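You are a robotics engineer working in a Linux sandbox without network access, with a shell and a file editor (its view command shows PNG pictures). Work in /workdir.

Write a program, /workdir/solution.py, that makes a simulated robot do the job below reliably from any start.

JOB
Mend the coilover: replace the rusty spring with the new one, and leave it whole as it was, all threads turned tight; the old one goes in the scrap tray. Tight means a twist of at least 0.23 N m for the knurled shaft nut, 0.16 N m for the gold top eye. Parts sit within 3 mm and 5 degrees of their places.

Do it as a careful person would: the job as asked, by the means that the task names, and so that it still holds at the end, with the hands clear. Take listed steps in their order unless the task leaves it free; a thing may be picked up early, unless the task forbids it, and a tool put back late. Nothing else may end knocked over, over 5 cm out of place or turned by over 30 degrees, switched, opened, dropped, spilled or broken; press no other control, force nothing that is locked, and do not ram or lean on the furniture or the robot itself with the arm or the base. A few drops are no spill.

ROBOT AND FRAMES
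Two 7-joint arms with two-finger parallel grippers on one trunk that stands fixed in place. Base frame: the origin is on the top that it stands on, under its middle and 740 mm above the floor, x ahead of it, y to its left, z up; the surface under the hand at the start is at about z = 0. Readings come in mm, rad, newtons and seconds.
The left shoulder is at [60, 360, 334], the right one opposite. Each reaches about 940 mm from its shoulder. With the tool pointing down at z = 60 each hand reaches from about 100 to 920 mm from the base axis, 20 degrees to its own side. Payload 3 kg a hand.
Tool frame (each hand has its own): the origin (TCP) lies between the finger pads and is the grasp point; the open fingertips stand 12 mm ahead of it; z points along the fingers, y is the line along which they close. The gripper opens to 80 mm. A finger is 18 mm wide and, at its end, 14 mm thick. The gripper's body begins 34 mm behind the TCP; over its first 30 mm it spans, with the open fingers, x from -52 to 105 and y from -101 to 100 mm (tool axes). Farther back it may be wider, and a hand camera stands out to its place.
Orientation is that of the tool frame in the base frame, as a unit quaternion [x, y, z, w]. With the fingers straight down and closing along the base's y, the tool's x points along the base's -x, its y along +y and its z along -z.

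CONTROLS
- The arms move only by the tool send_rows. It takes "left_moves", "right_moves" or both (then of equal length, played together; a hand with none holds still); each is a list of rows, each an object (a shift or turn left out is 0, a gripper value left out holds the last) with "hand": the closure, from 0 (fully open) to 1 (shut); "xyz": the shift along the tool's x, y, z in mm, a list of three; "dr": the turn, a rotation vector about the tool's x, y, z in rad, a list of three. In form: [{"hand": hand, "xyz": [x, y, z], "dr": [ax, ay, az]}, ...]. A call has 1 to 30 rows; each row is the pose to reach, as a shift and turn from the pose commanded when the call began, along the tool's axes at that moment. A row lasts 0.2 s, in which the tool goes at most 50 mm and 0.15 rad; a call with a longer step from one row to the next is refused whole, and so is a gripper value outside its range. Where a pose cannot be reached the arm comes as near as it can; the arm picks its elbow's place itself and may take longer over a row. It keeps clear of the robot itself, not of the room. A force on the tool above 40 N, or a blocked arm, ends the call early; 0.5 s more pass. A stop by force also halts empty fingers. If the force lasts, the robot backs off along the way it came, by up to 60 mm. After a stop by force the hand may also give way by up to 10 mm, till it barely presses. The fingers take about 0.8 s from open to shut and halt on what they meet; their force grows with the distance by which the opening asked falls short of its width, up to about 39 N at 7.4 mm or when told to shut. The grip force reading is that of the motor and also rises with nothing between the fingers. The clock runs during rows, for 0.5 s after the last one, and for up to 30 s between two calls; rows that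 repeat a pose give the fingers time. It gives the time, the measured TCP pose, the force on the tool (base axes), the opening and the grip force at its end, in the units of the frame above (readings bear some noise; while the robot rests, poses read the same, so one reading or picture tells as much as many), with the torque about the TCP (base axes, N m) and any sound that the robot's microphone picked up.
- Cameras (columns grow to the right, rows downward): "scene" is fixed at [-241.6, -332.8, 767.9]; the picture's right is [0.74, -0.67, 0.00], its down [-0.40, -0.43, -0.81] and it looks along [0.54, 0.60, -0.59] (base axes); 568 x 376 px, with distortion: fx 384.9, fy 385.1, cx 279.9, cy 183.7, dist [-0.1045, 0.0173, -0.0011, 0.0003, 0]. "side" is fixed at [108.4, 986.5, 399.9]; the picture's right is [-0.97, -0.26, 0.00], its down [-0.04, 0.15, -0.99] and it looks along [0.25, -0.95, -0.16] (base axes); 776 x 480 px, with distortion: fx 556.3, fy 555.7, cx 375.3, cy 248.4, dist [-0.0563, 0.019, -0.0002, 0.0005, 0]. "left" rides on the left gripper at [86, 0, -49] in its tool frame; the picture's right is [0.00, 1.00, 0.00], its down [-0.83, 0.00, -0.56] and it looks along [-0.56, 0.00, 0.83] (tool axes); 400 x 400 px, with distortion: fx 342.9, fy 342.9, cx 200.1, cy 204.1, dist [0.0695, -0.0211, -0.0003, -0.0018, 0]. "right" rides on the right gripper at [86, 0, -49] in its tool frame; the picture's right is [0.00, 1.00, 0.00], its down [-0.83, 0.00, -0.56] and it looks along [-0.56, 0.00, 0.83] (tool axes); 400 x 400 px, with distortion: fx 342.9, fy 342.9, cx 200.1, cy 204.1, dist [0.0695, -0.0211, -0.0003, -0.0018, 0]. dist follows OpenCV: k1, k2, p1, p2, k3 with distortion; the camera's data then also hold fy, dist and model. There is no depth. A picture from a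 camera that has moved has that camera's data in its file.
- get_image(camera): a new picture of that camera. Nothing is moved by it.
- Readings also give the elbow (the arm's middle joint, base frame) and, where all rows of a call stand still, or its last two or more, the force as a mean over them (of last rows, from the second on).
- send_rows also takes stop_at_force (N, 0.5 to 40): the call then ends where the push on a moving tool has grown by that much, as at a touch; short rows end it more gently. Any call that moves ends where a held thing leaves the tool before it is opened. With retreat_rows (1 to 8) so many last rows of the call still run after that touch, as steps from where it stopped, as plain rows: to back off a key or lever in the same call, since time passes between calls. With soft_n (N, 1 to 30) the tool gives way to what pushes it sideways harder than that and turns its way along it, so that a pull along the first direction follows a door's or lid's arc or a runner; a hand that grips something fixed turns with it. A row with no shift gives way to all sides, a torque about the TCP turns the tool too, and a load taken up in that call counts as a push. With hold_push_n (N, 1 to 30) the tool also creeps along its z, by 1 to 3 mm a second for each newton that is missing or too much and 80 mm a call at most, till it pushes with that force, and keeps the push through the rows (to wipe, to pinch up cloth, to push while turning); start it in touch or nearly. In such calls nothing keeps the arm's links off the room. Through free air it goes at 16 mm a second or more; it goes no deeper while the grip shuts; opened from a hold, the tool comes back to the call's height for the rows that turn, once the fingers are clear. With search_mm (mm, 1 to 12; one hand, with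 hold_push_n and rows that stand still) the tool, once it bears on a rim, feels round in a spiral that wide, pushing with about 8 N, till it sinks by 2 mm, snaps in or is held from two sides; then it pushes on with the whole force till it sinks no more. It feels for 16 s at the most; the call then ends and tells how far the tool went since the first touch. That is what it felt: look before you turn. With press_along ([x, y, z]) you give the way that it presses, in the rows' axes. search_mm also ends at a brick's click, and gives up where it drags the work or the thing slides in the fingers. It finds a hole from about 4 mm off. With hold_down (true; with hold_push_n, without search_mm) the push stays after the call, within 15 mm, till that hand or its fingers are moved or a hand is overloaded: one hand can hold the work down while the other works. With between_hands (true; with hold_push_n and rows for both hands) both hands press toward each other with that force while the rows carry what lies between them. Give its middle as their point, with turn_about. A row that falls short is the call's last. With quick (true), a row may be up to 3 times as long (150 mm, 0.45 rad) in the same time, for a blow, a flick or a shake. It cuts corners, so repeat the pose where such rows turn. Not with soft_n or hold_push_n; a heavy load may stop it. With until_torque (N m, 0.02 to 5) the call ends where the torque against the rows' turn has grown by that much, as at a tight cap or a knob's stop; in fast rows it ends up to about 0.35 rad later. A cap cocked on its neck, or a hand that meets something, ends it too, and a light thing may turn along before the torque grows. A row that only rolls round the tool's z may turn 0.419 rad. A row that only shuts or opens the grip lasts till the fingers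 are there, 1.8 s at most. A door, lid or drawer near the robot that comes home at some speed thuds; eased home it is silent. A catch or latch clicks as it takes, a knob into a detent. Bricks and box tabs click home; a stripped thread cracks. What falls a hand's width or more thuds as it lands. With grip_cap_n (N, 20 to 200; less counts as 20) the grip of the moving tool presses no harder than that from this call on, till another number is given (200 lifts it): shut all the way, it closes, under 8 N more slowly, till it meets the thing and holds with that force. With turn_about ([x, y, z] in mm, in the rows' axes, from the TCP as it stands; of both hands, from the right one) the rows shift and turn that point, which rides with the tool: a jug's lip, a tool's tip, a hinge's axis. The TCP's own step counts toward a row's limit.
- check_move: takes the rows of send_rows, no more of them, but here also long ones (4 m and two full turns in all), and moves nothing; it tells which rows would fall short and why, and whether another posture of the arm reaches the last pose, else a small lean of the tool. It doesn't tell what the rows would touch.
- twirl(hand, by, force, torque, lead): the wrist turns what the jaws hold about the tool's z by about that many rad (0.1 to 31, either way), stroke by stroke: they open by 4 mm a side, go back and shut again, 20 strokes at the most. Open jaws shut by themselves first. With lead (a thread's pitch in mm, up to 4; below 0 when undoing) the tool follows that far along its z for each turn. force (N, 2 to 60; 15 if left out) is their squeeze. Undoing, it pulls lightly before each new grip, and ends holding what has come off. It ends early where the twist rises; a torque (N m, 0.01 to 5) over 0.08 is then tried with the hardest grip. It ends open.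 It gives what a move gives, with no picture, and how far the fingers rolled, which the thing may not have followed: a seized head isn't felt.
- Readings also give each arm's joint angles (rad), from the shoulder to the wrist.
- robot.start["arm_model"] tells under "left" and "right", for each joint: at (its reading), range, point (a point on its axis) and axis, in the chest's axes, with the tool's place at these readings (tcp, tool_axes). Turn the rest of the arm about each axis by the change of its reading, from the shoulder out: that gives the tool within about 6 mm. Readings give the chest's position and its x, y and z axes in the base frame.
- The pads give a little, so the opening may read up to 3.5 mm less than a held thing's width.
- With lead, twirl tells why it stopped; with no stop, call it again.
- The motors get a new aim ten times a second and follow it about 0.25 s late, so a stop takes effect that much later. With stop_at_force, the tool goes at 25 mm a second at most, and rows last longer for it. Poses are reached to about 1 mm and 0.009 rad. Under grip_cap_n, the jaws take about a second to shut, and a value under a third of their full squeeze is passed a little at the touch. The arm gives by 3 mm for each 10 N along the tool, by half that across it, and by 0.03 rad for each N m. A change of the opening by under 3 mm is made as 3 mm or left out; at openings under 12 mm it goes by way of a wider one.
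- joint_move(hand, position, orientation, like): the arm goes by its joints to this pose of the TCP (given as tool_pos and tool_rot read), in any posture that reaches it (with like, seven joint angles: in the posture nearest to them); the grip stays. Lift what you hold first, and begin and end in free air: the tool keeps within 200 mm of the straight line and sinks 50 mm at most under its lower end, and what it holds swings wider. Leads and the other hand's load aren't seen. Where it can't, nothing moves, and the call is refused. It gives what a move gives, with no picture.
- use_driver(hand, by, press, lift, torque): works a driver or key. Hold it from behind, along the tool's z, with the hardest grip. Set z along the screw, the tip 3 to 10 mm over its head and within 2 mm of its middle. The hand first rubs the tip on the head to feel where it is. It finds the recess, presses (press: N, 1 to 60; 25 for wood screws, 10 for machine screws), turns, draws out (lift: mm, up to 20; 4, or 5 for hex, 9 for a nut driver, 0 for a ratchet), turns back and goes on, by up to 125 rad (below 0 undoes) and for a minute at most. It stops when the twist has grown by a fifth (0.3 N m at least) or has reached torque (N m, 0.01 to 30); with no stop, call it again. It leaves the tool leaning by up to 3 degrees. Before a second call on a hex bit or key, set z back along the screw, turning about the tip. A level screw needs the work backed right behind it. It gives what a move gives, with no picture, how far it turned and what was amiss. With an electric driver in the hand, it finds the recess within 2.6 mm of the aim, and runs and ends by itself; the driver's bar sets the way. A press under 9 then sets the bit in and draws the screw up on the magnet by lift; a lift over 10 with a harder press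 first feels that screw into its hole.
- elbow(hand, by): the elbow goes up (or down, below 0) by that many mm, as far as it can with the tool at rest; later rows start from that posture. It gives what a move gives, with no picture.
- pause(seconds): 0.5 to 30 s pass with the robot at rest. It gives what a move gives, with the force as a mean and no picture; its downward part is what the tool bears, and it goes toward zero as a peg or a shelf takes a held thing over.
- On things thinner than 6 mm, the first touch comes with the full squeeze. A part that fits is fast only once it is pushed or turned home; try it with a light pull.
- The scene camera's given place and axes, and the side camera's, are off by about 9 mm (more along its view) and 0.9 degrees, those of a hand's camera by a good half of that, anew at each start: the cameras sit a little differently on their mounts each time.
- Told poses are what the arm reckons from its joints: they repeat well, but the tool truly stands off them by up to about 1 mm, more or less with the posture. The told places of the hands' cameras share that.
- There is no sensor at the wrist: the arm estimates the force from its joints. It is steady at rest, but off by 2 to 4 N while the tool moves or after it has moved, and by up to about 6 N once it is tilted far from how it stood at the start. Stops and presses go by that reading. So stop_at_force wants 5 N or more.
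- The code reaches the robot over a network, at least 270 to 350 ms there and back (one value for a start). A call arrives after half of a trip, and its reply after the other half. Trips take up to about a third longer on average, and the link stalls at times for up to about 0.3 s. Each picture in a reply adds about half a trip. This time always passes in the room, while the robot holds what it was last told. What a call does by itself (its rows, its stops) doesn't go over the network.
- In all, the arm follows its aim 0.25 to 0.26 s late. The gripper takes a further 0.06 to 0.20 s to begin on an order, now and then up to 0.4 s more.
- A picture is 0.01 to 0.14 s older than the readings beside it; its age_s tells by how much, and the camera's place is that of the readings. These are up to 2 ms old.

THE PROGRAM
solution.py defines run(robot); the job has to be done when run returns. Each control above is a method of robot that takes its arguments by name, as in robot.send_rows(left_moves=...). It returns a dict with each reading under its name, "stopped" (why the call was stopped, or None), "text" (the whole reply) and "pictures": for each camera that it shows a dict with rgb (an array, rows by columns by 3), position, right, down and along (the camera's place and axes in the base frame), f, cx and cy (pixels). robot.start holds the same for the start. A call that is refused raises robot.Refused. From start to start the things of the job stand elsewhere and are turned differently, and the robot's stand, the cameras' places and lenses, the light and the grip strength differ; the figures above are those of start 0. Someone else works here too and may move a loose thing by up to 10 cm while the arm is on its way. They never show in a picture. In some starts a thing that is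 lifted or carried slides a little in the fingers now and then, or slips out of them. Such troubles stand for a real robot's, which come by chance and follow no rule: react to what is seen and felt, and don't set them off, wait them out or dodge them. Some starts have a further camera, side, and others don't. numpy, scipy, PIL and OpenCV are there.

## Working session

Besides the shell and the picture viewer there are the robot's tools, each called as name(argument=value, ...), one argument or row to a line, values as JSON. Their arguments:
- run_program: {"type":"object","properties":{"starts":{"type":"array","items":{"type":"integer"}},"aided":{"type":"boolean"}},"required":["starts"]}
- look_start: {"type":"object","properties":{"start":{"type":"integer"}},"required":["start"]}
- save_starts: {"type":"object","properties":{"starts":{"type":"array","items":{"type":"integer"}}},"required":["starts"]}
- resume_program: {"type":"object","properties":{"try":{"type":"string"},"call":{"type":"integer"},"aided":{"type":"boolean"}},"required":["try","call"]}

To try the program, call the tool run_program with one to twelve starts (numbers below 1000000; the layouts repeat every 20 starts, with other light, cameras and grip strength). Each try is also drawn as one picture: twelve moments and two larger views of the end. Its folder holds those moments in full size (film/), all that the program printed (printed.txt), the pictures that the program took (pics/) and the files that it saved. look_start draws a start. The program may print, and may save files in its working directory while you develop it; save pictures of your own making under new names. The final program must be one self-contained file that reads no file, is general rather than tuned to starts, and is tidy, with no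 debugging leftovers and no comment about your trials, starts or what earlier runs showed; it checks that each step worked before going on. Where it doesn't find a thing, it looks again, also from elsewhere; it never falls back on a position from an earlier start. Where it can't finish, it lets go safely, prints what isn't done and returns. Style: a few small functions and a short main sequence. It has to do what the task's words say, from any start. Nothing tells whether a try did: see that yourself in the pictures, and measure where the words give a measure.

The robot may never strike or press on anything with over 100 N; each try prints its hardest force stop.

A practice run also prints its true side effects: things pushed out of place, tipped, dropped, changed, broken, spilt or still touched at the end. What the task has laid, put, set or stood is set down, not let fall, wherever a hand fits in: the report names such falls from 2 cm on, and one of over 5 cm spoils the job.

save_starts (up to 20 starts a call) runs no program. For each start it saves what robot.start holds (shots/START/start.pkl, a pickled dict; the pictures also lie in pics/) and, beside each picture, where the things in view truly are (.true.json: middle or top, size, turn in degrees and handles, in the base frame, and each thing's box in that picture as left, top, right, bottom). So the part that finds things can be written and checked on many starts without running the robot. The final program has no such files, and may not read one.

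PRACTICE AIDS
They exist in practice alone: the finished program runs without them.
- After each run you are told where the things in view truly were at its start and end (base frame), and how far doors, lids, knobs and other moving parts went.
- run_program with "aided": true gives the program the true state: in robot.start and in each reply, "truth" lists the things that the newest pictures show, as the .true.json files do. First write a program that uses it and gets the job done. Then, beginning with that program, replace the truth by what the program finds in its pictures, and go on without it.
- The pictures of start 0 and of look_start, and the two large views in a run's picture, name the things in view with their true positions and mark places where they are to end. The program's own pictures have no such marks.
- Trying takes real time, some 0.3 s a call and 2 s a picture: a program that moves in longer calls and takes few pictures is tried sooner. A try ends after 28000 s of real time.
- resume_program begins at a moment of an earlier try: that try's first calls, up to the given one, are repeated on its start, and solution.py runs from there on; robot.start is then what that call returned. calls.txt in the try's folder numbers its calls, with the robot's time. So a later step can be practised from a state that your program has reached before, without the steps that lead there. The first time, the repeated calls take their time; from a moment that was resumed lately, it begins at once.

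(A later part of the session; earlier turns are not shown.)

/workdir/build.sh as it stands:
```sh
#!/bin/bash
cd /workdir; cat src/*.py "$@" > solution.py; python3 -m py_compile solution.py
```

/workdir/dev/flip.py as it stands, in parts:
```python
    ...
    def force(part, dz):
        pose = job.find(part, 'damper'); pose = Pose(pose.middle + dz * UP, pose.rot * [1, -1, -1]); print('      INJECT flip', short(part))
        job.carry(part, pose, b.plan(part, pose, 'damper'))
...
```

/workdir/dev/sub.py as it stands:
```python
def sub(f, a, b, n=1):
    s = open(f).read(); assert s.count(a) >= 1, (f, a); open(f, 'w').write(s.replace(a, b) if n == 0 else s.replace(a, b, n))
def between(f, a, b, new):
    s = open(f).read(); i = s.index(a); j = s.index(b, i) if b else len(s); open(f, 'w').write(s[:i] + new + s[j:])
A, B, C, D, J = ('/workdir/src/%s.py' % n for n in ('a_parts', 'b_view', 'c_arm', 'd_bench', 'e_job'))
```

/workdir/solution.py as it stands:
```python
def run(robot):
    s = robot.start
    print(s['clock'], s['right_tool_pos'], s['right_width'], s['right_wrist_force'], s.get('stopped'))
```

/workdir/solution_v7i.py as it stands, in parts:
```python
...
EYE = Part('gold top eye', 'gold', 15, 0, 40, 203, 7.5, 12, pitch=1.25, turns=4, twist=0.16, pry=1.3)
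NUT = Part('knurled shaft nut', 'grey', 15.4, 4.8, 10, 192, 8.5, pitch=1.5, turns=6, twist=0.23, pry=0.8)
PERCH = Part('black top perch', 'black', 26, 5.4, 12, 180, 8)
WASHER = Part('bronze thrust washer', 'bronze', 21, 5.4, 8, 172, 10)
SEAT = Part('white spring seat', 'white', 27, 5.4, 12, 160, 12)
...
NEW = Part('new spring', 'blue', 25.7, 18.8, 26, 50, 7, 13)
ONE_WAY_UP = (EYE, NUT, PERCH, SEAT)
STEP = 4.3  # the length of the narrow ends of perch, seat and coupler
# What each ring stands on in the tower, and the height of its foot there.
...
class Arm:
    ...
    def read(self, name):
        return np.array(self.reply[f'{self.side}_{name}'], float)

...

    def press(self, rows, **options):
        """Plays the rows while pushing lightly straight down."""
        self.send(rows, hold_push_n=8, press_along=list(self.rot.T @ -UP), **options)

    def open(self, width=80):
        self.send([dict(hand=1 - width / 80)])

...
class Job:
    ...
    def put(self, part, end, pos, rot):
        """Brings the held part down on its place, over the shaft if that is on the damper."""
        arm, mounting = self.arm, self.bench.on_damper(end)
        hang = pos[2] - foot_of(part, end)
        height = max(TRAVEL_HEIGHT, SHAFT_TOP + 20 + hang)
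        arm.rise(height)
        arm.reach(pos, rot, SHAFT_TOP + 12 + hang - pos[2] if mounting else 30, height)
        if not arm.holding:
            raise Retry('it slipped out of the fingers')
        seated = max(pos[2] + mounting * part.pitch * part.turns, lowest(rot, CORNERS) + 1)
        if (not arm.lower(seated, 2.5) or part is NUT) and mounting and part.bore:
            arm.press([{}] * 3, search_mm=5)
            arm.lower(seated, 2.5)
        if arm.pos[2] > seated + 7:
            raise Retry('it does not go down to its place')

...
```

```bash
cd /workdir; ls runs | tail -2; d=$(ls -d runs/* | tail -1); ls $d; head -5 $d/calls.txt; tail -3 $d/calls.txt
```

```text
061_start502
062_start501
calls.txt
film
film.png
pics
printed.txt
solution.py
1 1.1 s send_rows
2 4.4 s joint_move
3 5.9 s send_rows
4 7.6 s joint_move
5 8.0 s get_image
538 1149.7 s send_rows
539 1158.1 s send_rows
540 1158.6 s get_image
```

resume_program(
  try="060_start501",
  call=614,
  aided=true,
)

```text
start 501: the program ran to its end; ended at 1362 s after 0 calls; force stops 1, the hardest at 84 N; side effects: co perch is still touched; picture: runs/063_start501/film.png
truly, at the start (base frame, mm): new spring middle [133.0, 41.0, 13.0], turned -10.0 degrees; red spring coupler middle [268.0, 70.0, 80.0], turned -90.0 degrees; yellow main spring middle [268.0, 70.0, 124.0], turned -90.0 degrees; white spring seat middle [268.0, 70.0, 166.0], turned -90.0 degrees; bronze thrust washer middle [268.0, 70.0, 176.0], turned -90.0 degrees; black top perch middle [268.0, 70.0, 186.0], turned -90.0 degrees; knurled shaft nut middle [268.0, 70.0, 197.0], turned -90.0 degrees; gold top eye middle [268.0, 70.0, 223.0], turned -90.0 degrees; rusty spring middle [268.0,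 70.0, 63.0], turned -90.0 degrees; scrap top [289.0, -202.0, 4.0], turned -112.0 degrees; leaflet middle [510.0, 125.0, 133.0], turned -80.0 degrees
truly, at the end (base frame, mm): new spring middle [269.0, 70.0, 63.0], turned 55.0 degrees; red spring coupler middle [268.0, 70.0, 80.0], turned -84.0 degrees; yellow main spring middle [269.0, 70.0, 124.0], turned -81.0 degrees; white spring seat middle [268.0, 70.0, 166.0], turned -75.0 degrees; bronze thrust washer middle [268.0, 69.0, 176.0], turned -90.0 degrees; black top perch middle [200.0, 239.0, 267.0], turned -75.0 degrees; gold top eye middle [379.0, -79.0, 20.0], turned -164.0 degrees; rusty spring middle [292.0, -199.0, 17.0], turned -150.0 degrees; scrap top [289.0, -202.0, 4.0], turned -112.0 degrees; leaflet middle [510.0, 125.0, 133.0], turned -80.0 degrees
1361.6 [200.3, 238.5, 275.6] 49.7 [0.1, -0.8, 0.2] None
```

```bash
cd /workdir; sed -n 604,641p runs/060_start501/calls.txt | tr '\n' ';'
```

```text
604 1346.3 s send_rows;605 1350.0 s joint_move;606 1352.1 s send_rows;607 1352.5 s get_image;608 1355.5 s send_rows;609 1357.8 s send_rows;610 1361.5 s joint_move;611 1364.0 s send_rows;612 1368.6 s send_rows;613 1370.6 s send_rows;614 1372.4 s send_rows;615 1374.2 s send_rows;616 1376.0 s send_rows;617 1378.0 s send_rows;618 1381.4 s joint_move;619 1393.6 s send_rows;620 1394.0 s get_image;621 1396.9 s send_rows;622 1402.1 s joint_move;623 1410.9 s send_rows;624 1411.3 s get_image;625 1414.5 s send_rows;626 1416.2 s send_rows;627 1419.3 s send_rows;628 1420.6 s send_rows;629 1427.5 s send_rows;630 1432.2 s send_rows;631 1434.2 s send_rows;632 1436.7 s send_rows;633 1438.9 s send_rows;634 1440.2 s send_rows;635 1443.6 s send_rows;636 1445.0 s send_rows;637 1446.5 s send_rows;638 1449.6 s send_rows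;639 1450.8 s send_rows;640 1451.3 s get_image;641 1453.1 s send_rows;
```

resume_program(
  try="060_start501",
  call=573,
  aided=true,
)

```text
start 501: the program ran to its end; ended at 1259 s after 0 calls; force stops 1, the hardest at 84 N; side effects: none; picture: runs/064_start501/film.png
truly, at the start (base frame, mm): new spring middle [133.0, 41.0, 13.0], turned -10.0 degrees; red spring coupler middle [268.0, 70.0, 80.0], turned -90.0 degrees; yellow main spring middle [268.0, 70.0, 124.0], turned -90.0 degrees; white spring seat middle [268.0, 70.0, 166.0], turned -90.0 degrees; bronze thrust washer middle [268.0, 70.0, 176.0], turned -90.0 degrees; black top perch middle [268.0, 70.0, 186.0], turned -90.0 degrees; knurled shaft nut middle [268.0, 70.0, 197.0], turned -90.0 degrees; gold top eye middle [268.0, 70.0, 223.0], turned -90.0 degrees; rusty spring middle [268.0, 70.0, 63.0], turned -90.0 degrees; scrap top [289.0, -202.0, 4.0], turned -112.0 degrees; leaflet middle [510.0, 125.0, 133.0], turned -80.0 degrees
truly, at the end (base frame, mm): new spring middle [269.0, 70.0, 63.0], turned 55.0 degrees; red spring coupler middle [268.0, 70.0, 80.0], turned -84.0 degrees; yellow main spring middle [269.0, 70.0, 124.0], turned -81.0 degrees; white spring seat middle [268.0, 70.0, 166.0], turned -75.0 degrees; bronze thrust washer middle [401.0, -279.0, 4.0], turned -90.0 degrees; black top perch middle [202.0, 240.0, 6.0], turned -75.0 degrees; knurled shaft nut middle [541.0, -180.0, 5.0], turned -90.0 degrees; gold top eye middle [379.0, -79.0, 20.0], turned -164.0 degrees; rusty spring middle [292.0, -199.0, 17.0], turned -150.0 degrees; scrap top [289.0, -202.0, 4.0], turned -112.0 degrees; scrap tray middle [289.0, -202.0, 14.0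], turned -112.0 degrees; leaflet middle [510.0, 125.0, 133.0], turned -80.0 degrees
1258.4 [400.2, -258.6, 79.0] 76.0 [0.1, 1.6, 0.0] None
```

resume_program(
  try="060_start501",
  call=588,
  aided=true,
)

```text
start 501: the program ran to its end; ended at 1300 s after 0 calls; force stops 0; side effects: co washer is still touched; picture: runs/065_start501/film.png
truly, at the start (base frame, mm): new spring middle [133.0, 41.0, 13.0], turned -10.0 degrees; red spring coupler middle [268.0, 70.0, 80.0], turned -90.0 degrees; yellow main spring middle [268.0, 70.0, 124.0], turned -90.0 degrees; white spring seat middle [268.0, 70.0, 166.0], turned -90.0 degrees; bronze thrust washer middle [268.0, 70.0, 176.0], turned -90.0 degrees; black top perch middle [268.0, 70.0, 186.0], turned -90.0 degrees; knurled shaft nut middle [268.0, 70.0, 197.0], turned -90.0 degrees; gold top eye middle [268.0, 70.0, 223.0], turned -90.0 degrees; rusty spring middle [268.0, 70.0, 63.0], turned -90.0 degrees; scrap top [289.0, -202.0, 4.0], turned -112.0 degrees; leaflet middle [510.0, 125.0, 133.0], turned -80.0 degrees
truly, at the end (base frame, mm): new spring middle [269.0, 70.0, 63.0], turned 55.0 degrees; red spring coupler middle [268.0, 70.0, 80.0], turned -84.0 degrees; yellow main spring middle [269.0, 70.0, 124.0], turned -81.0 degrees; white spring seat middle [268.0, 70.0, 166.0], turned -75.0 degrees; bronze thrust washer middle [268.0, 70.0, 176.0], turned -90.0 degrees; black top perch middle [202.0, 240.0, 6.0], turned -75.0 degrees; gold top eye middle [379.0, -79.0, 20.0], turned -164.0 degrees; rusty spring middle [292.0, -199.0, 17.0], turned -150.0 degrees; scrap top [289.0, -202.0, 4.0], turned -112.0 degrees; leaflet middle [510.0, 125.0, 133.0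], turned -80.0 degrees; scrap tray middle [289.0, -202.0, 14.0], turned -112.0 degrees
1299.4 [268.6, 69.3, 185.7] 40.0 [-0.7, -0.3, 0.8] stopped in row 2 (right hand): the force on the tool changed by as much as was asked; the commanded pose now lies on the row's line, as far along as the tool got
```

```bash
cd /workdir; sed -n 541,597p runs/060_start501/calls.txt | tr '\n' ';'
```

```text
541 1161.4 s send_rows;542 1162.7 s send_rows;543 1168.1 s joint_move;544 1179.8 s send_rows;545 1180.2 s get_image;546 1183.7 s send_rows;547 1186.2 s send_rows;548 1187.6 s send_rows;549 1191.4 s joint_move;550 1193.3 s send_rows;551 1200.2 s send_rows;552 1204.7 s send_rows;553 1206.7 s send_rows;554 1209.2 s send_rows;555 1212.5 s send_rows;556 1213.8 s send_rows;557 1216.3 s send_rows;558 1217.9 s send_rows;559 1225.0 s send_rows;560 1226.5 s send_rows;561 1227.8 s send_rows;562 1229.4 s send_rows;563 1232.5 s send_rows;564 1234.5 s send_rows;565 1234.9 s get_image;566 1236.8 s send_rows;567 1242.2 s joint_move;568 1247.6 s send_rows;569 1247.9 s get_image;570 1251.4 s send_rows;571 1255.4 s joint_move;572 1258.0 s send_rows;573 1258.4 s get_image;574 1261.3 s send_rows;575 1265.1 s joint_move;576 1267.8 s send_rows;577 1268.2 s get_image;578 1270.9 s send_rows;579 1273.8 s send_rows;580 1278.4 s joint_move;581 1280.9 s send_rows;582 1285.4 s send_rows;583 1287.4 s send_rows;584 1290.0 s send_rows;585 1293.1 s send_rows;586 1294.4 s send_rows;587 1297.0 s send_rows;588 1298.2 s send_rows;589 1317.0 s send_rows;590 1318.4 s send_rows;591 1319.9 s send_rows;592 1321.3 s send_rows;593 1325.2 s send_rows;594 1326.3 s send_rows;595 1326.7 s get_image;596 1328.6 s send_rows;597 1333.7 s joint_move;
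```

resume_program(
  try="060_start501",
  call=558,
  aided=true,
)

```text
start 501: the program ran to its end; ended at 1218 s after 0 calls; force stops 0; side effects: co seat is still touched; picture: runs/066_start501/film.png
truly, at the start (base frame, mm): new spring middle [133.0, 41.0, 13.0], turned -10.0 degrees; red spring coupler middle [268.0, 70.0, 80.0], turned -90.0 degrees; yellow main spring middle [268.0, 70.0, 124.0], turned -90.0 degrees; white spring seat middle [268.0, 70.0, 166.0], turned -90.0 degrees; bronze thrust washer middle [268.0, 70.0, 176.0], turned -90.0 degrees; black top perch middle [268.0, 70.0, 186.0], turned -90.0 degrees; knurled shaft nut middle [268.0, 70.0, 197.0], turned -90.0 degrees; gold top eye middle [268.0, 70.0, 223.0], turned -90.0 degrees; rusty spring middle [268.0, 70.0, 63.0], turned -90.0 degrees; scrap top [289.0, -202.0, 4.0], turned -112.0 degrees; leaflet middle [510.0, 125.0, 133.0], turned -80.0 degrees
truly, at the end (base frame, mm): new spring middle [267.0, 70.0, 63.0], turned 55.0 degrees; red spring coupler middle [268.0, 70.0, 80.0], turned -88.0 degrees; yellow main spring middle [268.0, 70.0, 124.0], turned -89.0 degrees; white spring seat middle [268.0, 70.0, 197.0], turned -76.0 degrees; bronze thrust washer middle [401.0, -279.0, 4.0], turned -90.0 degrees; black top perch middle [202.0, 240.0, 6.0], turned -75.0 degrees; gold top eye middle [379.0, -79.0, 20.0], turned -164.0 degrees; rusty spring middle [292.0, -199.0, 17.0], turned -150.0 degrees; scrap top [289.0, -202.0, 4.0], turned -112.0 degrees; leaflet middle [510.0, 125.0, 133.0], turned -80.0 degrees; scrap tray middle [289.0, -202.0, 14.0], turned -112.0 degrees
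1217.9 [268.7, 69.0, 208.8] 52.9 [-1.1, -2.4, 1.3] stopped in row 3 (right hand): the force on the tool changed by as much as was asked; the commanded pose now lies on the row's line, as far along as the tool got
```

resume_program(
  try="060_start501",
  call=559,
  aided=true,
)

```text
start 501: the program ran to its end; ended at 1225 s after 0 calls; force stops 1, the hardest at 84 N; side effects: co seat is still touched; picture: runs/067_start501/film.png
truly, at the start (base frame, mm): new spring middle [133.0, 41.0, 13.0], turned -10.0 degrees; red spring coupler middle [268.0, 70.0, 80.0], turned -90.0 degrees; yellow main spring middle [268.0, 70.0, 124.0], turned -90.0 degrees; white spring seat middle [268.0, 70.0, 166.0], turned -90.0 degrees; bronze thrust washer middle [268.0, 70.0, 176.0], turned -90.0 degrees; black top perch middle [268.0, 70.0, 186.0], turned -90.0 degrees; knurled shaft nut middle [268.0, 70.0, 197.0], turned -90.0 degrees; gold top eye middle [268.0, 70.0, 223.0], turned -90.0 degrees; rusty spring middle [268.0, 70.0, 63.0], turned -90.0 degrees; scrap top [289.0, -202.0, 4.0], turned -112.0 degrees; leaflet middle [510.0, 125.0, 133.0], turned -80.0 degrees
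truly, at the end (base frame, mm): new spring middle [269.0, 70.0, 63.0], turned 55.0 degrees; red spring coupler middle [268.0, 70.0, 80.0], turned -84.0 degrees; yellow main spring middle [269.0, 70.0, 124.0], turned -81.0 degrees; white spring seat middle [268.0, 70.0, 166.0], turned -75.0 degrees; bronze thrust washer middle [401.0, -279.0, 4.0], turned -90.0 degrees; black top perch middle [202.0, 240.0, 6.0], turned -75.0 degrees; gold top eye middle [379.0, -79.0, 20.0], turned -164.0 degrees; rusty spring middle [292.0, -199.0, 17.0], turned -150.0 degrees; scrap top [289.0, -202.0, 4.0], turned -112.0 degrees; leaflet middle [510.0, 125.0, 133.0], turned -80.0 degrees; scrap tray middle [289.0, -202.0, 14.0], turned -112.0 degrees
1225.0 [268.1, 69.7, 178.0] 52.9 [0.3, -1.7, 1.7] stopped in row 3 (right hand): the force on the tool passed its limit at 84 N (the readings are from after the stop); the commanded pose is now the measured one
```

```bash
cd /workdir; cp solution_v7i.py solution.py; python3 - <<'E'
import glob,re,collections
runs=sorted(glob.glob('runs/04[0134]_*/log.txt')+glob.glob('runs/05[3489]_*/log.txt')+glob.glob('runs/061_*/log.txt')+glob.glob('runs/03[4]_*/log.txt'))
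print(len(runs))
n=0; zs=collections.Counter()
for f in runs:
    L=open(f).read().split('\n')
    for k,l in enumerate(L):
        if 'it sank and bears' in l:
            n+=1; z=float(re.findall(r'[-\d.]+',l.split('[')[1].split(']')[0])[2]); zs[round(z/3)*3]+=1
        m=re.search(r'passed its limit at (\d+)',l)
        if m:
            plan=next((x for x in L[k::-1] if 'plan' in x),'')
            nxt=L[k+1].strip()[:40]
            print(f[5:17],m.group(1),re.sub(r'\s+',' ',l.strip()[5:]).split('(right')[0].split('(left')[0],'|',plan.strip()[5:20],'|',nxt)
print('searches ok',n,sorted(zs.items()))
E
```

```text
83
034_start205 40 t968 [368.7 120.6 221.7] stopped in row 5  | perch damper r3 | STOP t975 [368.  119.  194.1] stopped in
040_start222 40 t464 [ 541.1 -219.5 14. ] stopped in row 8  | perch table ()  | put  t464 r270/0 [ 541.1 -219.5   14. ] 
040_start223 227  True [436.5 755.7 496.8] 207/-2 from 40/39 stopped  | new damper () l | JOINT False [ 560. -320.  360.] 315/0 fr
040_start223 40 t1300 [ 560. -321.2 19.7] stopped in row 1  | new damper () r | pick  t1300 r60/20 [ 560.  -321.2   19.7
040_start232 40 t393 [ 439.2 -140.8 12.3] stopped in row 1  | nut table () r2 | look nut t404 r120/0 0.54 [ 439.4 -142.5
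040_start236 62  True [436.5 755.9 496.6] 207/-2 from 24/47 stopped  | new damper () l | JOINT False [ 500. -360.  360.] 270/0 fr
040_start236 40  True [ 470.2 -377.2 360. ] 30/35 from 264/-10 stopped  | new damper () l | JOINT False [ 500. -360.  360.] 210/0 fr
041_start233 40 t407 [260.6 -20.6 16. ] stopped in row 8  | nut table () r2 | put  t407 r195/0 [260.6 -20.6  16. ] w28
041_start235 40 t470 [240.9 -61.3 13.8] stopped in row 8  | perch table ()  | put  t470 r210/0 [240.9 -61.3  13.8] w51
043_start262 40 t555 [221.5 120. 14.6] stopped in row 9  | washer table () | put  t555 r285/0 [221.5 120.   14.6] w41
044_start280 40 t228 [ 419.7 -221.4 27.2] stopped in row 9  | eye table () r2 | put  t228 r270/0 [ 419.7 -221.4   27.2] 
044_start283 40 t504 [300.5 -59.8 14.5] stopped in row 8  | perch table ()  | put  t504 r300/0 [300.5 -59.8  14.5] w51
044_start285 40 t622 [519.7 -0.6 18.5] stopped in row 9  | seat table () r | put  t622 r255/0 [519.7  -0.6  18.5] w52
044_start290 40 t467 [439.9 -59.4 14.3] stopped in row 8  | perch table ()  | put  t467 r285/0 [439.9 -59.4  14.3] w50
044_start294 50 t1489 [280.4 23.8 209.6] stopped in row 1  | nut damper () r | pick  t1489 r13/-25 [280.4  23.8 209.6] 
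044_start297 40 t566 [500.9 -59.4 14.1] stopped in row 8  | washer table () | put  t566 r270/0 [500.9 -59.4  14.1] w41
053_start400 40 t1346 [318.6 167.1 216. ] stopped in row 3  | nut damper () r | put  t1348 r270/0 [318.1 167.1 214.6] w2
053_start417 40 t374 [ 357.3 -371.1 14.7] stopped in row 1  | eye table () r1 | look eye t407 r240/35 0.67 [ 361.3 -356.
054_start420 40 t211 [ 420.1 -220.3 27.2] stopped in row 8  | eye table () r2 | put  t211 r270/0 [ 420.1 -220.3   27.2] 
054_start431 40 t205 [280.4 218.8 27.1] stopped in row 8  | eye table () r2 | put  t205 r270/0 [280.4 218.8  27.1] w13
054_start433 40 t314 [221.2 -22.8 27.3] stopped in row 9  | eye damper () r | put  t314 r282/0 [221.2 -22.8  27.3] w13
054_start433 40 t508 [220.1 -25.7 27.3] stopped in row 8  | eye damper () r | put  t508 r275/0 [220.1 -25.7  27.3] w13
058_start440 40 t527 [ 440.5 -140.5 14.4] stopped in row 8  | perch table ()  | put  t527 r285/0 [ 440.5 -140.5   14.4] 
058_start447 40 t5076 [367.9 221. 217.2] stopped in row 3  | nut damper () r | put  t5077 r270/-1 [368.3 221.1 214.9] w
058_start456 40 t647 [ 420.7 -280. 18.4] stopped in row 8  | seat table () r | put  t647 r270/0 [ 420.7 -280.    18.4] 
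searches ok 203 [(75, 14), (78, 2), (84, 15), (87, 1), (90, 1), (108, 1), (111, 1), (114, 1), (117, 1), (177, 16), (180, 7), (183, 1), (186, 30), (189, 1), (192, 9), (195, 18), (204, 2), (213, 43), (216, 38), (219, 1)]
```

```bash
cd /workdir; cat > dev/seat.py <<'E'
import numpy as np, re, collections
from scipy.spatial.transform import Rotation
def run(robot):
    S = {'r': robot.start}; g = np.random.default_rng(1); log = open('seat.txt', 'w', buffering=1)
    pos = lambda: np.array(S['r']['right_tool_pos']); rot = lambda: Rotation.from_quat(S['r']['right_tool_rot']).as_matrix()
    R0 = rot(); cnt = collections.Counter(); spikes = []
    def send(rows, tag, **o):
        S['r'] = robot.send_rows(right_moves=rows, **o); st = S['r']['stopped'] or ''
        m = re.search(r'passed its limit at (\d+)', st)
        if m: spikes.append((tag, int(m.group(1)), round(pos()[2])))
        return st
    def move(p, step, tag, **o):
        d = rot().T @ (np.array(p) - pos()); t = Rotation.from_matrix(rot().T @ R0).as_rotvec(); n = int(np.linalg.norm(d) / step) + 1
        return send([dict(xyz=list(d * k / n), dr=list(t * k / n)) for k in range(1, n + 1)], tag, **o)
    def search(n, tag): return send([{}] * 3, tag, hold_push_n=n, press_along=list(rot().T @ [0, 0, -1]), search_mm=5)
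    print('first', search(8, 'first')[30:90], pos().round(1))
    mid = pos()[:2]
    for k in range(240):
        if S['r']['right_width'] < 40: print('lost at', k); break
        n = (8, 5)[k % 2]; a = g.uniform(0, 6.3); off = g.uniform(0.9, 1.6) * np.array([np.cos(a), np.sin(a)])
        move([*mid, 217], 8, 'up'); move([*(mid + off), 217], 8, 'side'); move([*(mid + off), 176], 4, 'lower', stop_at_force=6)
        z = pos()[2]
        if z > 183:
            st = search(n, 'search%d' % n); cnt[n, 'down' if pos()[2] < 181 else 'stuck'] += 1
            print(k, n, round(z, 1), pos().round(1), round(S['r']['clock']), st[30:80], file=log)
            if pos()[2] < 181: mid = 0.8 * mid + 0.2 * pos()[:2]
        else: cnt['direct'] += 1
    print(dict(cnt), spikes)
E
cp dev/seat.py solution.py
```

```text
(no output)
```

resume_program(
  try="060_start501",
  call=558,
  aided=true,
)

```text
start 501: the program ran to its end; ended at 1447 s after 75 calls; force stops 1, the hardest at 84 N; side effects: none; picture: runs/068_start501/film.png
truly, at the start (base frame, mm): new spring middle [133.0, 41.0, 13.0], turned -10.0 degrees; red spring coupler middle [268.0, 70.0, 80.0], turned -90.0 degrees; yellow main spring middle [268.0, 70.0, 124.0], turned -90.0 degrees; white spring seat middle [268.0, 70.0, 166.0], turned -90.0 degrees; bronze thrust washer middle [268.0, 70.0, 176.0], turned -90.0 degrees; black top perch middle [268.0, 70.0, 186.0], turned -90.0 degrees; knurled shaft nut middle [268.0, 70.0, 197.0], turned -90.0 degrees; gold top eye middle [268.0, 70.0, 223.0], turned -90.0 degrees; rusty spring middle [268.0, 70.0, 63.0], turned -90.0 degrees; scrap top [289.0, -202.0, 4.0], turned -112.0 degrees; leaflet middle [510.0, 125.0, 133.0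], turned -80.0 degrees
truly, at the end (base frame, mm): new spring middle [268.0, 70.0, 63.0], turned 54.0 degrees; red spring coupler middle [268.0, 70.0, 80.0], turned -86.0 degrees; yellow main spring middle [268.0, 70.0, 124.0], turned -98.0 degrees; white spring seat middle [268.0, 70.0, 166.0], turned -89.0 degrees; bronze thrust washer middle [401.0, -279.0, 4.0], turned -90.0 degrees; black top perch middle [202.0, 240.0, 6.0], turned -75.0 degrees; gold top eye middle [379.0, -79.0, 20.0], turned -164.0 degrees; rusty spring middle [292.0, -199.0, 17.0], turned -150.0 degrees; scrap top [289.0, -202.0, 4.0], turned -112.0 degrees; leaflet middle [510.0, 125.0, 133.0], turned -80.0 degrees; scrap tray middle [289.0, -202.0, 14.0], turned -112.0 degrees
first  the force on the tool passed its limit at 84 N (the reading [268.3  69.8 178. ]
lost at 20
{(8, 'down'): 7, (5, 'down'): 6, 'direct': 6, (5, 'stuck'): 1} [('first', 84, 178)]
```

```bash
cd /workdir; cp solution_v7i.py solution.py; d=$(ls -d runs/* | tail -1); head -20 $d/seat.txt
```

```text
0 8 215.6 [267.9  68.6 178.1] 1246  it sank and bears again, or is held from two side
1 5 215.6 [268.8  69.3 178.4] 1257  it sank and bears again, or is held from two side
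2 8 215.6 [268.   69.5 178.1] 1266  it sank and bears again, or is held from two side
5 5 197.7 [267.6  69.5 178.1] 1294  it sank and bears again, or is held from two side
6 8 215.1 [268.3  68.9 178.1] 1309  it sank and bears again, or is held from two side
7 5 215.6 [268.5  69.6 178.1] 1320  it sank and bears again, or is held from two side
9 5 215.5 [268.5  69.2 178.1] 1343  it sank and bears again, or is held from two side
11 5 214.9 [268.   69.3 178. ] 1360  it sank and bears again, or is held from two side
12 8 215.2 [267.9  69.3 178. ] 1370  it sank and bears again, or is held from two side
14 8 215.3 [268.5  70.3 178.2] 1396  it sank and bears again, or is held from two side
16 8 215.6 [267.8  71.  178. ] 1418  it sank and bears again, or is held from two side
17 5 212.4 [268.1  70.3 178. ] 1429  it sank and bears again, or is held from two side
18 8 215.4 [268.   70.4 178.1] 1439  it sank and bears again, or is held from two side
19 5 216.8 [268.1  70.2 216.8] 1447  it sank and bears again, or is held from two side
```

```bash
cd /workdir; python3 - <<'E'
s=open('dev/seat.py').read()
s=s.replace("search(8, 'first')","search(5, 'first')")
s=s.replace("""        if S['r']['right_width'] < 40: print('lost at', k); break
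""","""        if S['r']['right_width'] < 40:
            cnt['lost'] += 1; send([dict(hand=0.05)], 'open'); move([*mid, 200], 8, 'back'); move([*mid, 178], 4, 'back', stop_at_force=6); send([dict(hand=1)], 'close')
            if S['r']['right_width'] < 40: break
""").replace("range(240)","range(200)").replace("default_rng(1)","default_rng(2)")
open('dev/seat.py','w').write(s)
E
cp dev/seat.py solution.py
```

```text
(no output)
```

resume_program(
  try="060_start501",
  call=558,
  aided=true,
)

```text
start 501: the program ran to its end; ended at 3683 s after 759 calls; force stops 8, the hardest at 58 N; side effects: co seat is still touched; picture: runs/069_start501/film.png
truly, at the start (base frame, mm): new spring middle [133.0, 41.0, 13.0], turned -10.0 degrees; red spring coupler middle [268.0, 70.0, 80.0], turned -90.0 degrees; yellow main spring middle [268.0, 70.0, 124.0], turned -90.0 degrees; white spring seat middle [268.0, 70.0, 166.0], turned -90.0 degrees; bronze thrust washer middle [268.0, 70.0, 176.0], turned -90.0 degrees; black top perch middle [268.0, 70.0, 186.0], turned -90.0 degrees; knurled shaft nut middle [268.0, 70.0, 197.0], turned -90.0 degrees; gold top eye middle [268.0, 70.0, 223.0], turned -90.0 degrees; rusty spring middle [268.0, 70.0, 63.0], turned -90.0 degrees; scrap top [289.0, -202.0, 4.0], turned -112.0 degrees; leaflet middle [510.0, 125.0, 133.0], turned -80.0 degrees
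truly, at the end (base frame, mm): new spring middle [268.0, 70.0, 63.0], turned 55.0 degrees; red spring coupler middle [268.0, 70.0, 80.0], turned -90.0 degrees; yellow main spring middle [268.0, 70.0, 124.0], turned -77.0 degrees; white spring seat middle [268.0, 70.0, 166.0], turned -90.0 degrees; bronze thrust washer middle [401.0, -279.0, 4.0], turned -90.0 degrees; black top perch middle [202.0, 240.0, 6.0], turned -75.0 degrees; gold top eye middle [379.0, -79.0, 20.0], turned -164.0 degrees; rusty spring middle [292.0, -199.0, 17.0], turned -150.0 degrees; scrap top [289.0, -202.0, 4.0], turned -112.0 degrees; leaflet middle [510.0, 125.0, 133.0], turned -80.0 degrees; scrap tray middle [289.0, -202.0, 14.0], turned -112.0 degrees
first  it sank and bears again, or is held from two sides; the com [268.   68.8 178. ]
{(8, 'down'): 68, 'direct': 50, (5, 'down'): 79, (5, 'stuck'): 2, 'lost': 2, (8, 'stuck'): 1} [('search8', 58, 178), ('lower', 40, 216), ('search5', 50, 178), ('lower', 40, 216), ('lower', 40, 178), ('search8', 42, 178), ('search8', 40, 178), ('search8', 40, 178)]
```

```bash
cd /workdir; cp solution_v7i.py solution.py
```

```text
(no output)
```

```bash
cd /workdir; python3 - <<'E'
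exec(open('dev/sub.py').read())
sub(C, '''    def press(self, rows, **options):
        """Plays the rows while pushing lightly straight down."""
        self.send(rows, hold_push_n=8, press_along''', '''    def press(self, rows, force=8, **options):
        """Plays the rows while pushing straight down with that force."""
        self.send(rows, hold_push_n=force, press_along''')
sub(J, '''            arm.press([{}] * 3, search_mm=5)
''', '''            arm.press([{}] * 3, 5 if part in DISCS else 8, search_mm=5)  # a disc slides far: it is to land softly
''')
sub(A, '''ONE_WAY_UP = (EYE, NUT, PERCH, SEAT)
''', '''DISCS, ONE_WAY_UP = (PERCH, WASHER, SEAT), (EYE, NUT, PERCH, SEAT)
''')
E
./build.sh; diff solution.py solution_v7i.py; awk 'length>120' solution.py | wc -l; cp solution.py solution_v7j.py; cp -r src src_v7j
```

```text
32c32
< DISCS, ONE_WAY_UP = (PERCH, WASHER, SEAT), (EYE, NUT, PERCH, SEAT)
---
> ONE_WAY_UP = (EYE, NUT, PERCH, SEAT)
583,585c583,585
<     def press(self, rows, force=8, **options):
<         """Plays the rows while pushing straight down with that force."""
<         self.send(rows, hold_push_n=force, press_along=list(self.rot.T @ -UP), **options)
---
>     def press(self, rows, **options):
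>         """Plays the rows while pushing lightly straight down."""
>         self.send(rows, hold_push_n=8, press_along=list(self.rot.T @ -UP), **options)
1229c1229
<             arm.press([{}] * 3, 5 if part in DISCS else 8, search_mm=5)  # a disc slides far: it is to land softly
---
>             arm.press([{}] * 3, search_mm=5)
0
```

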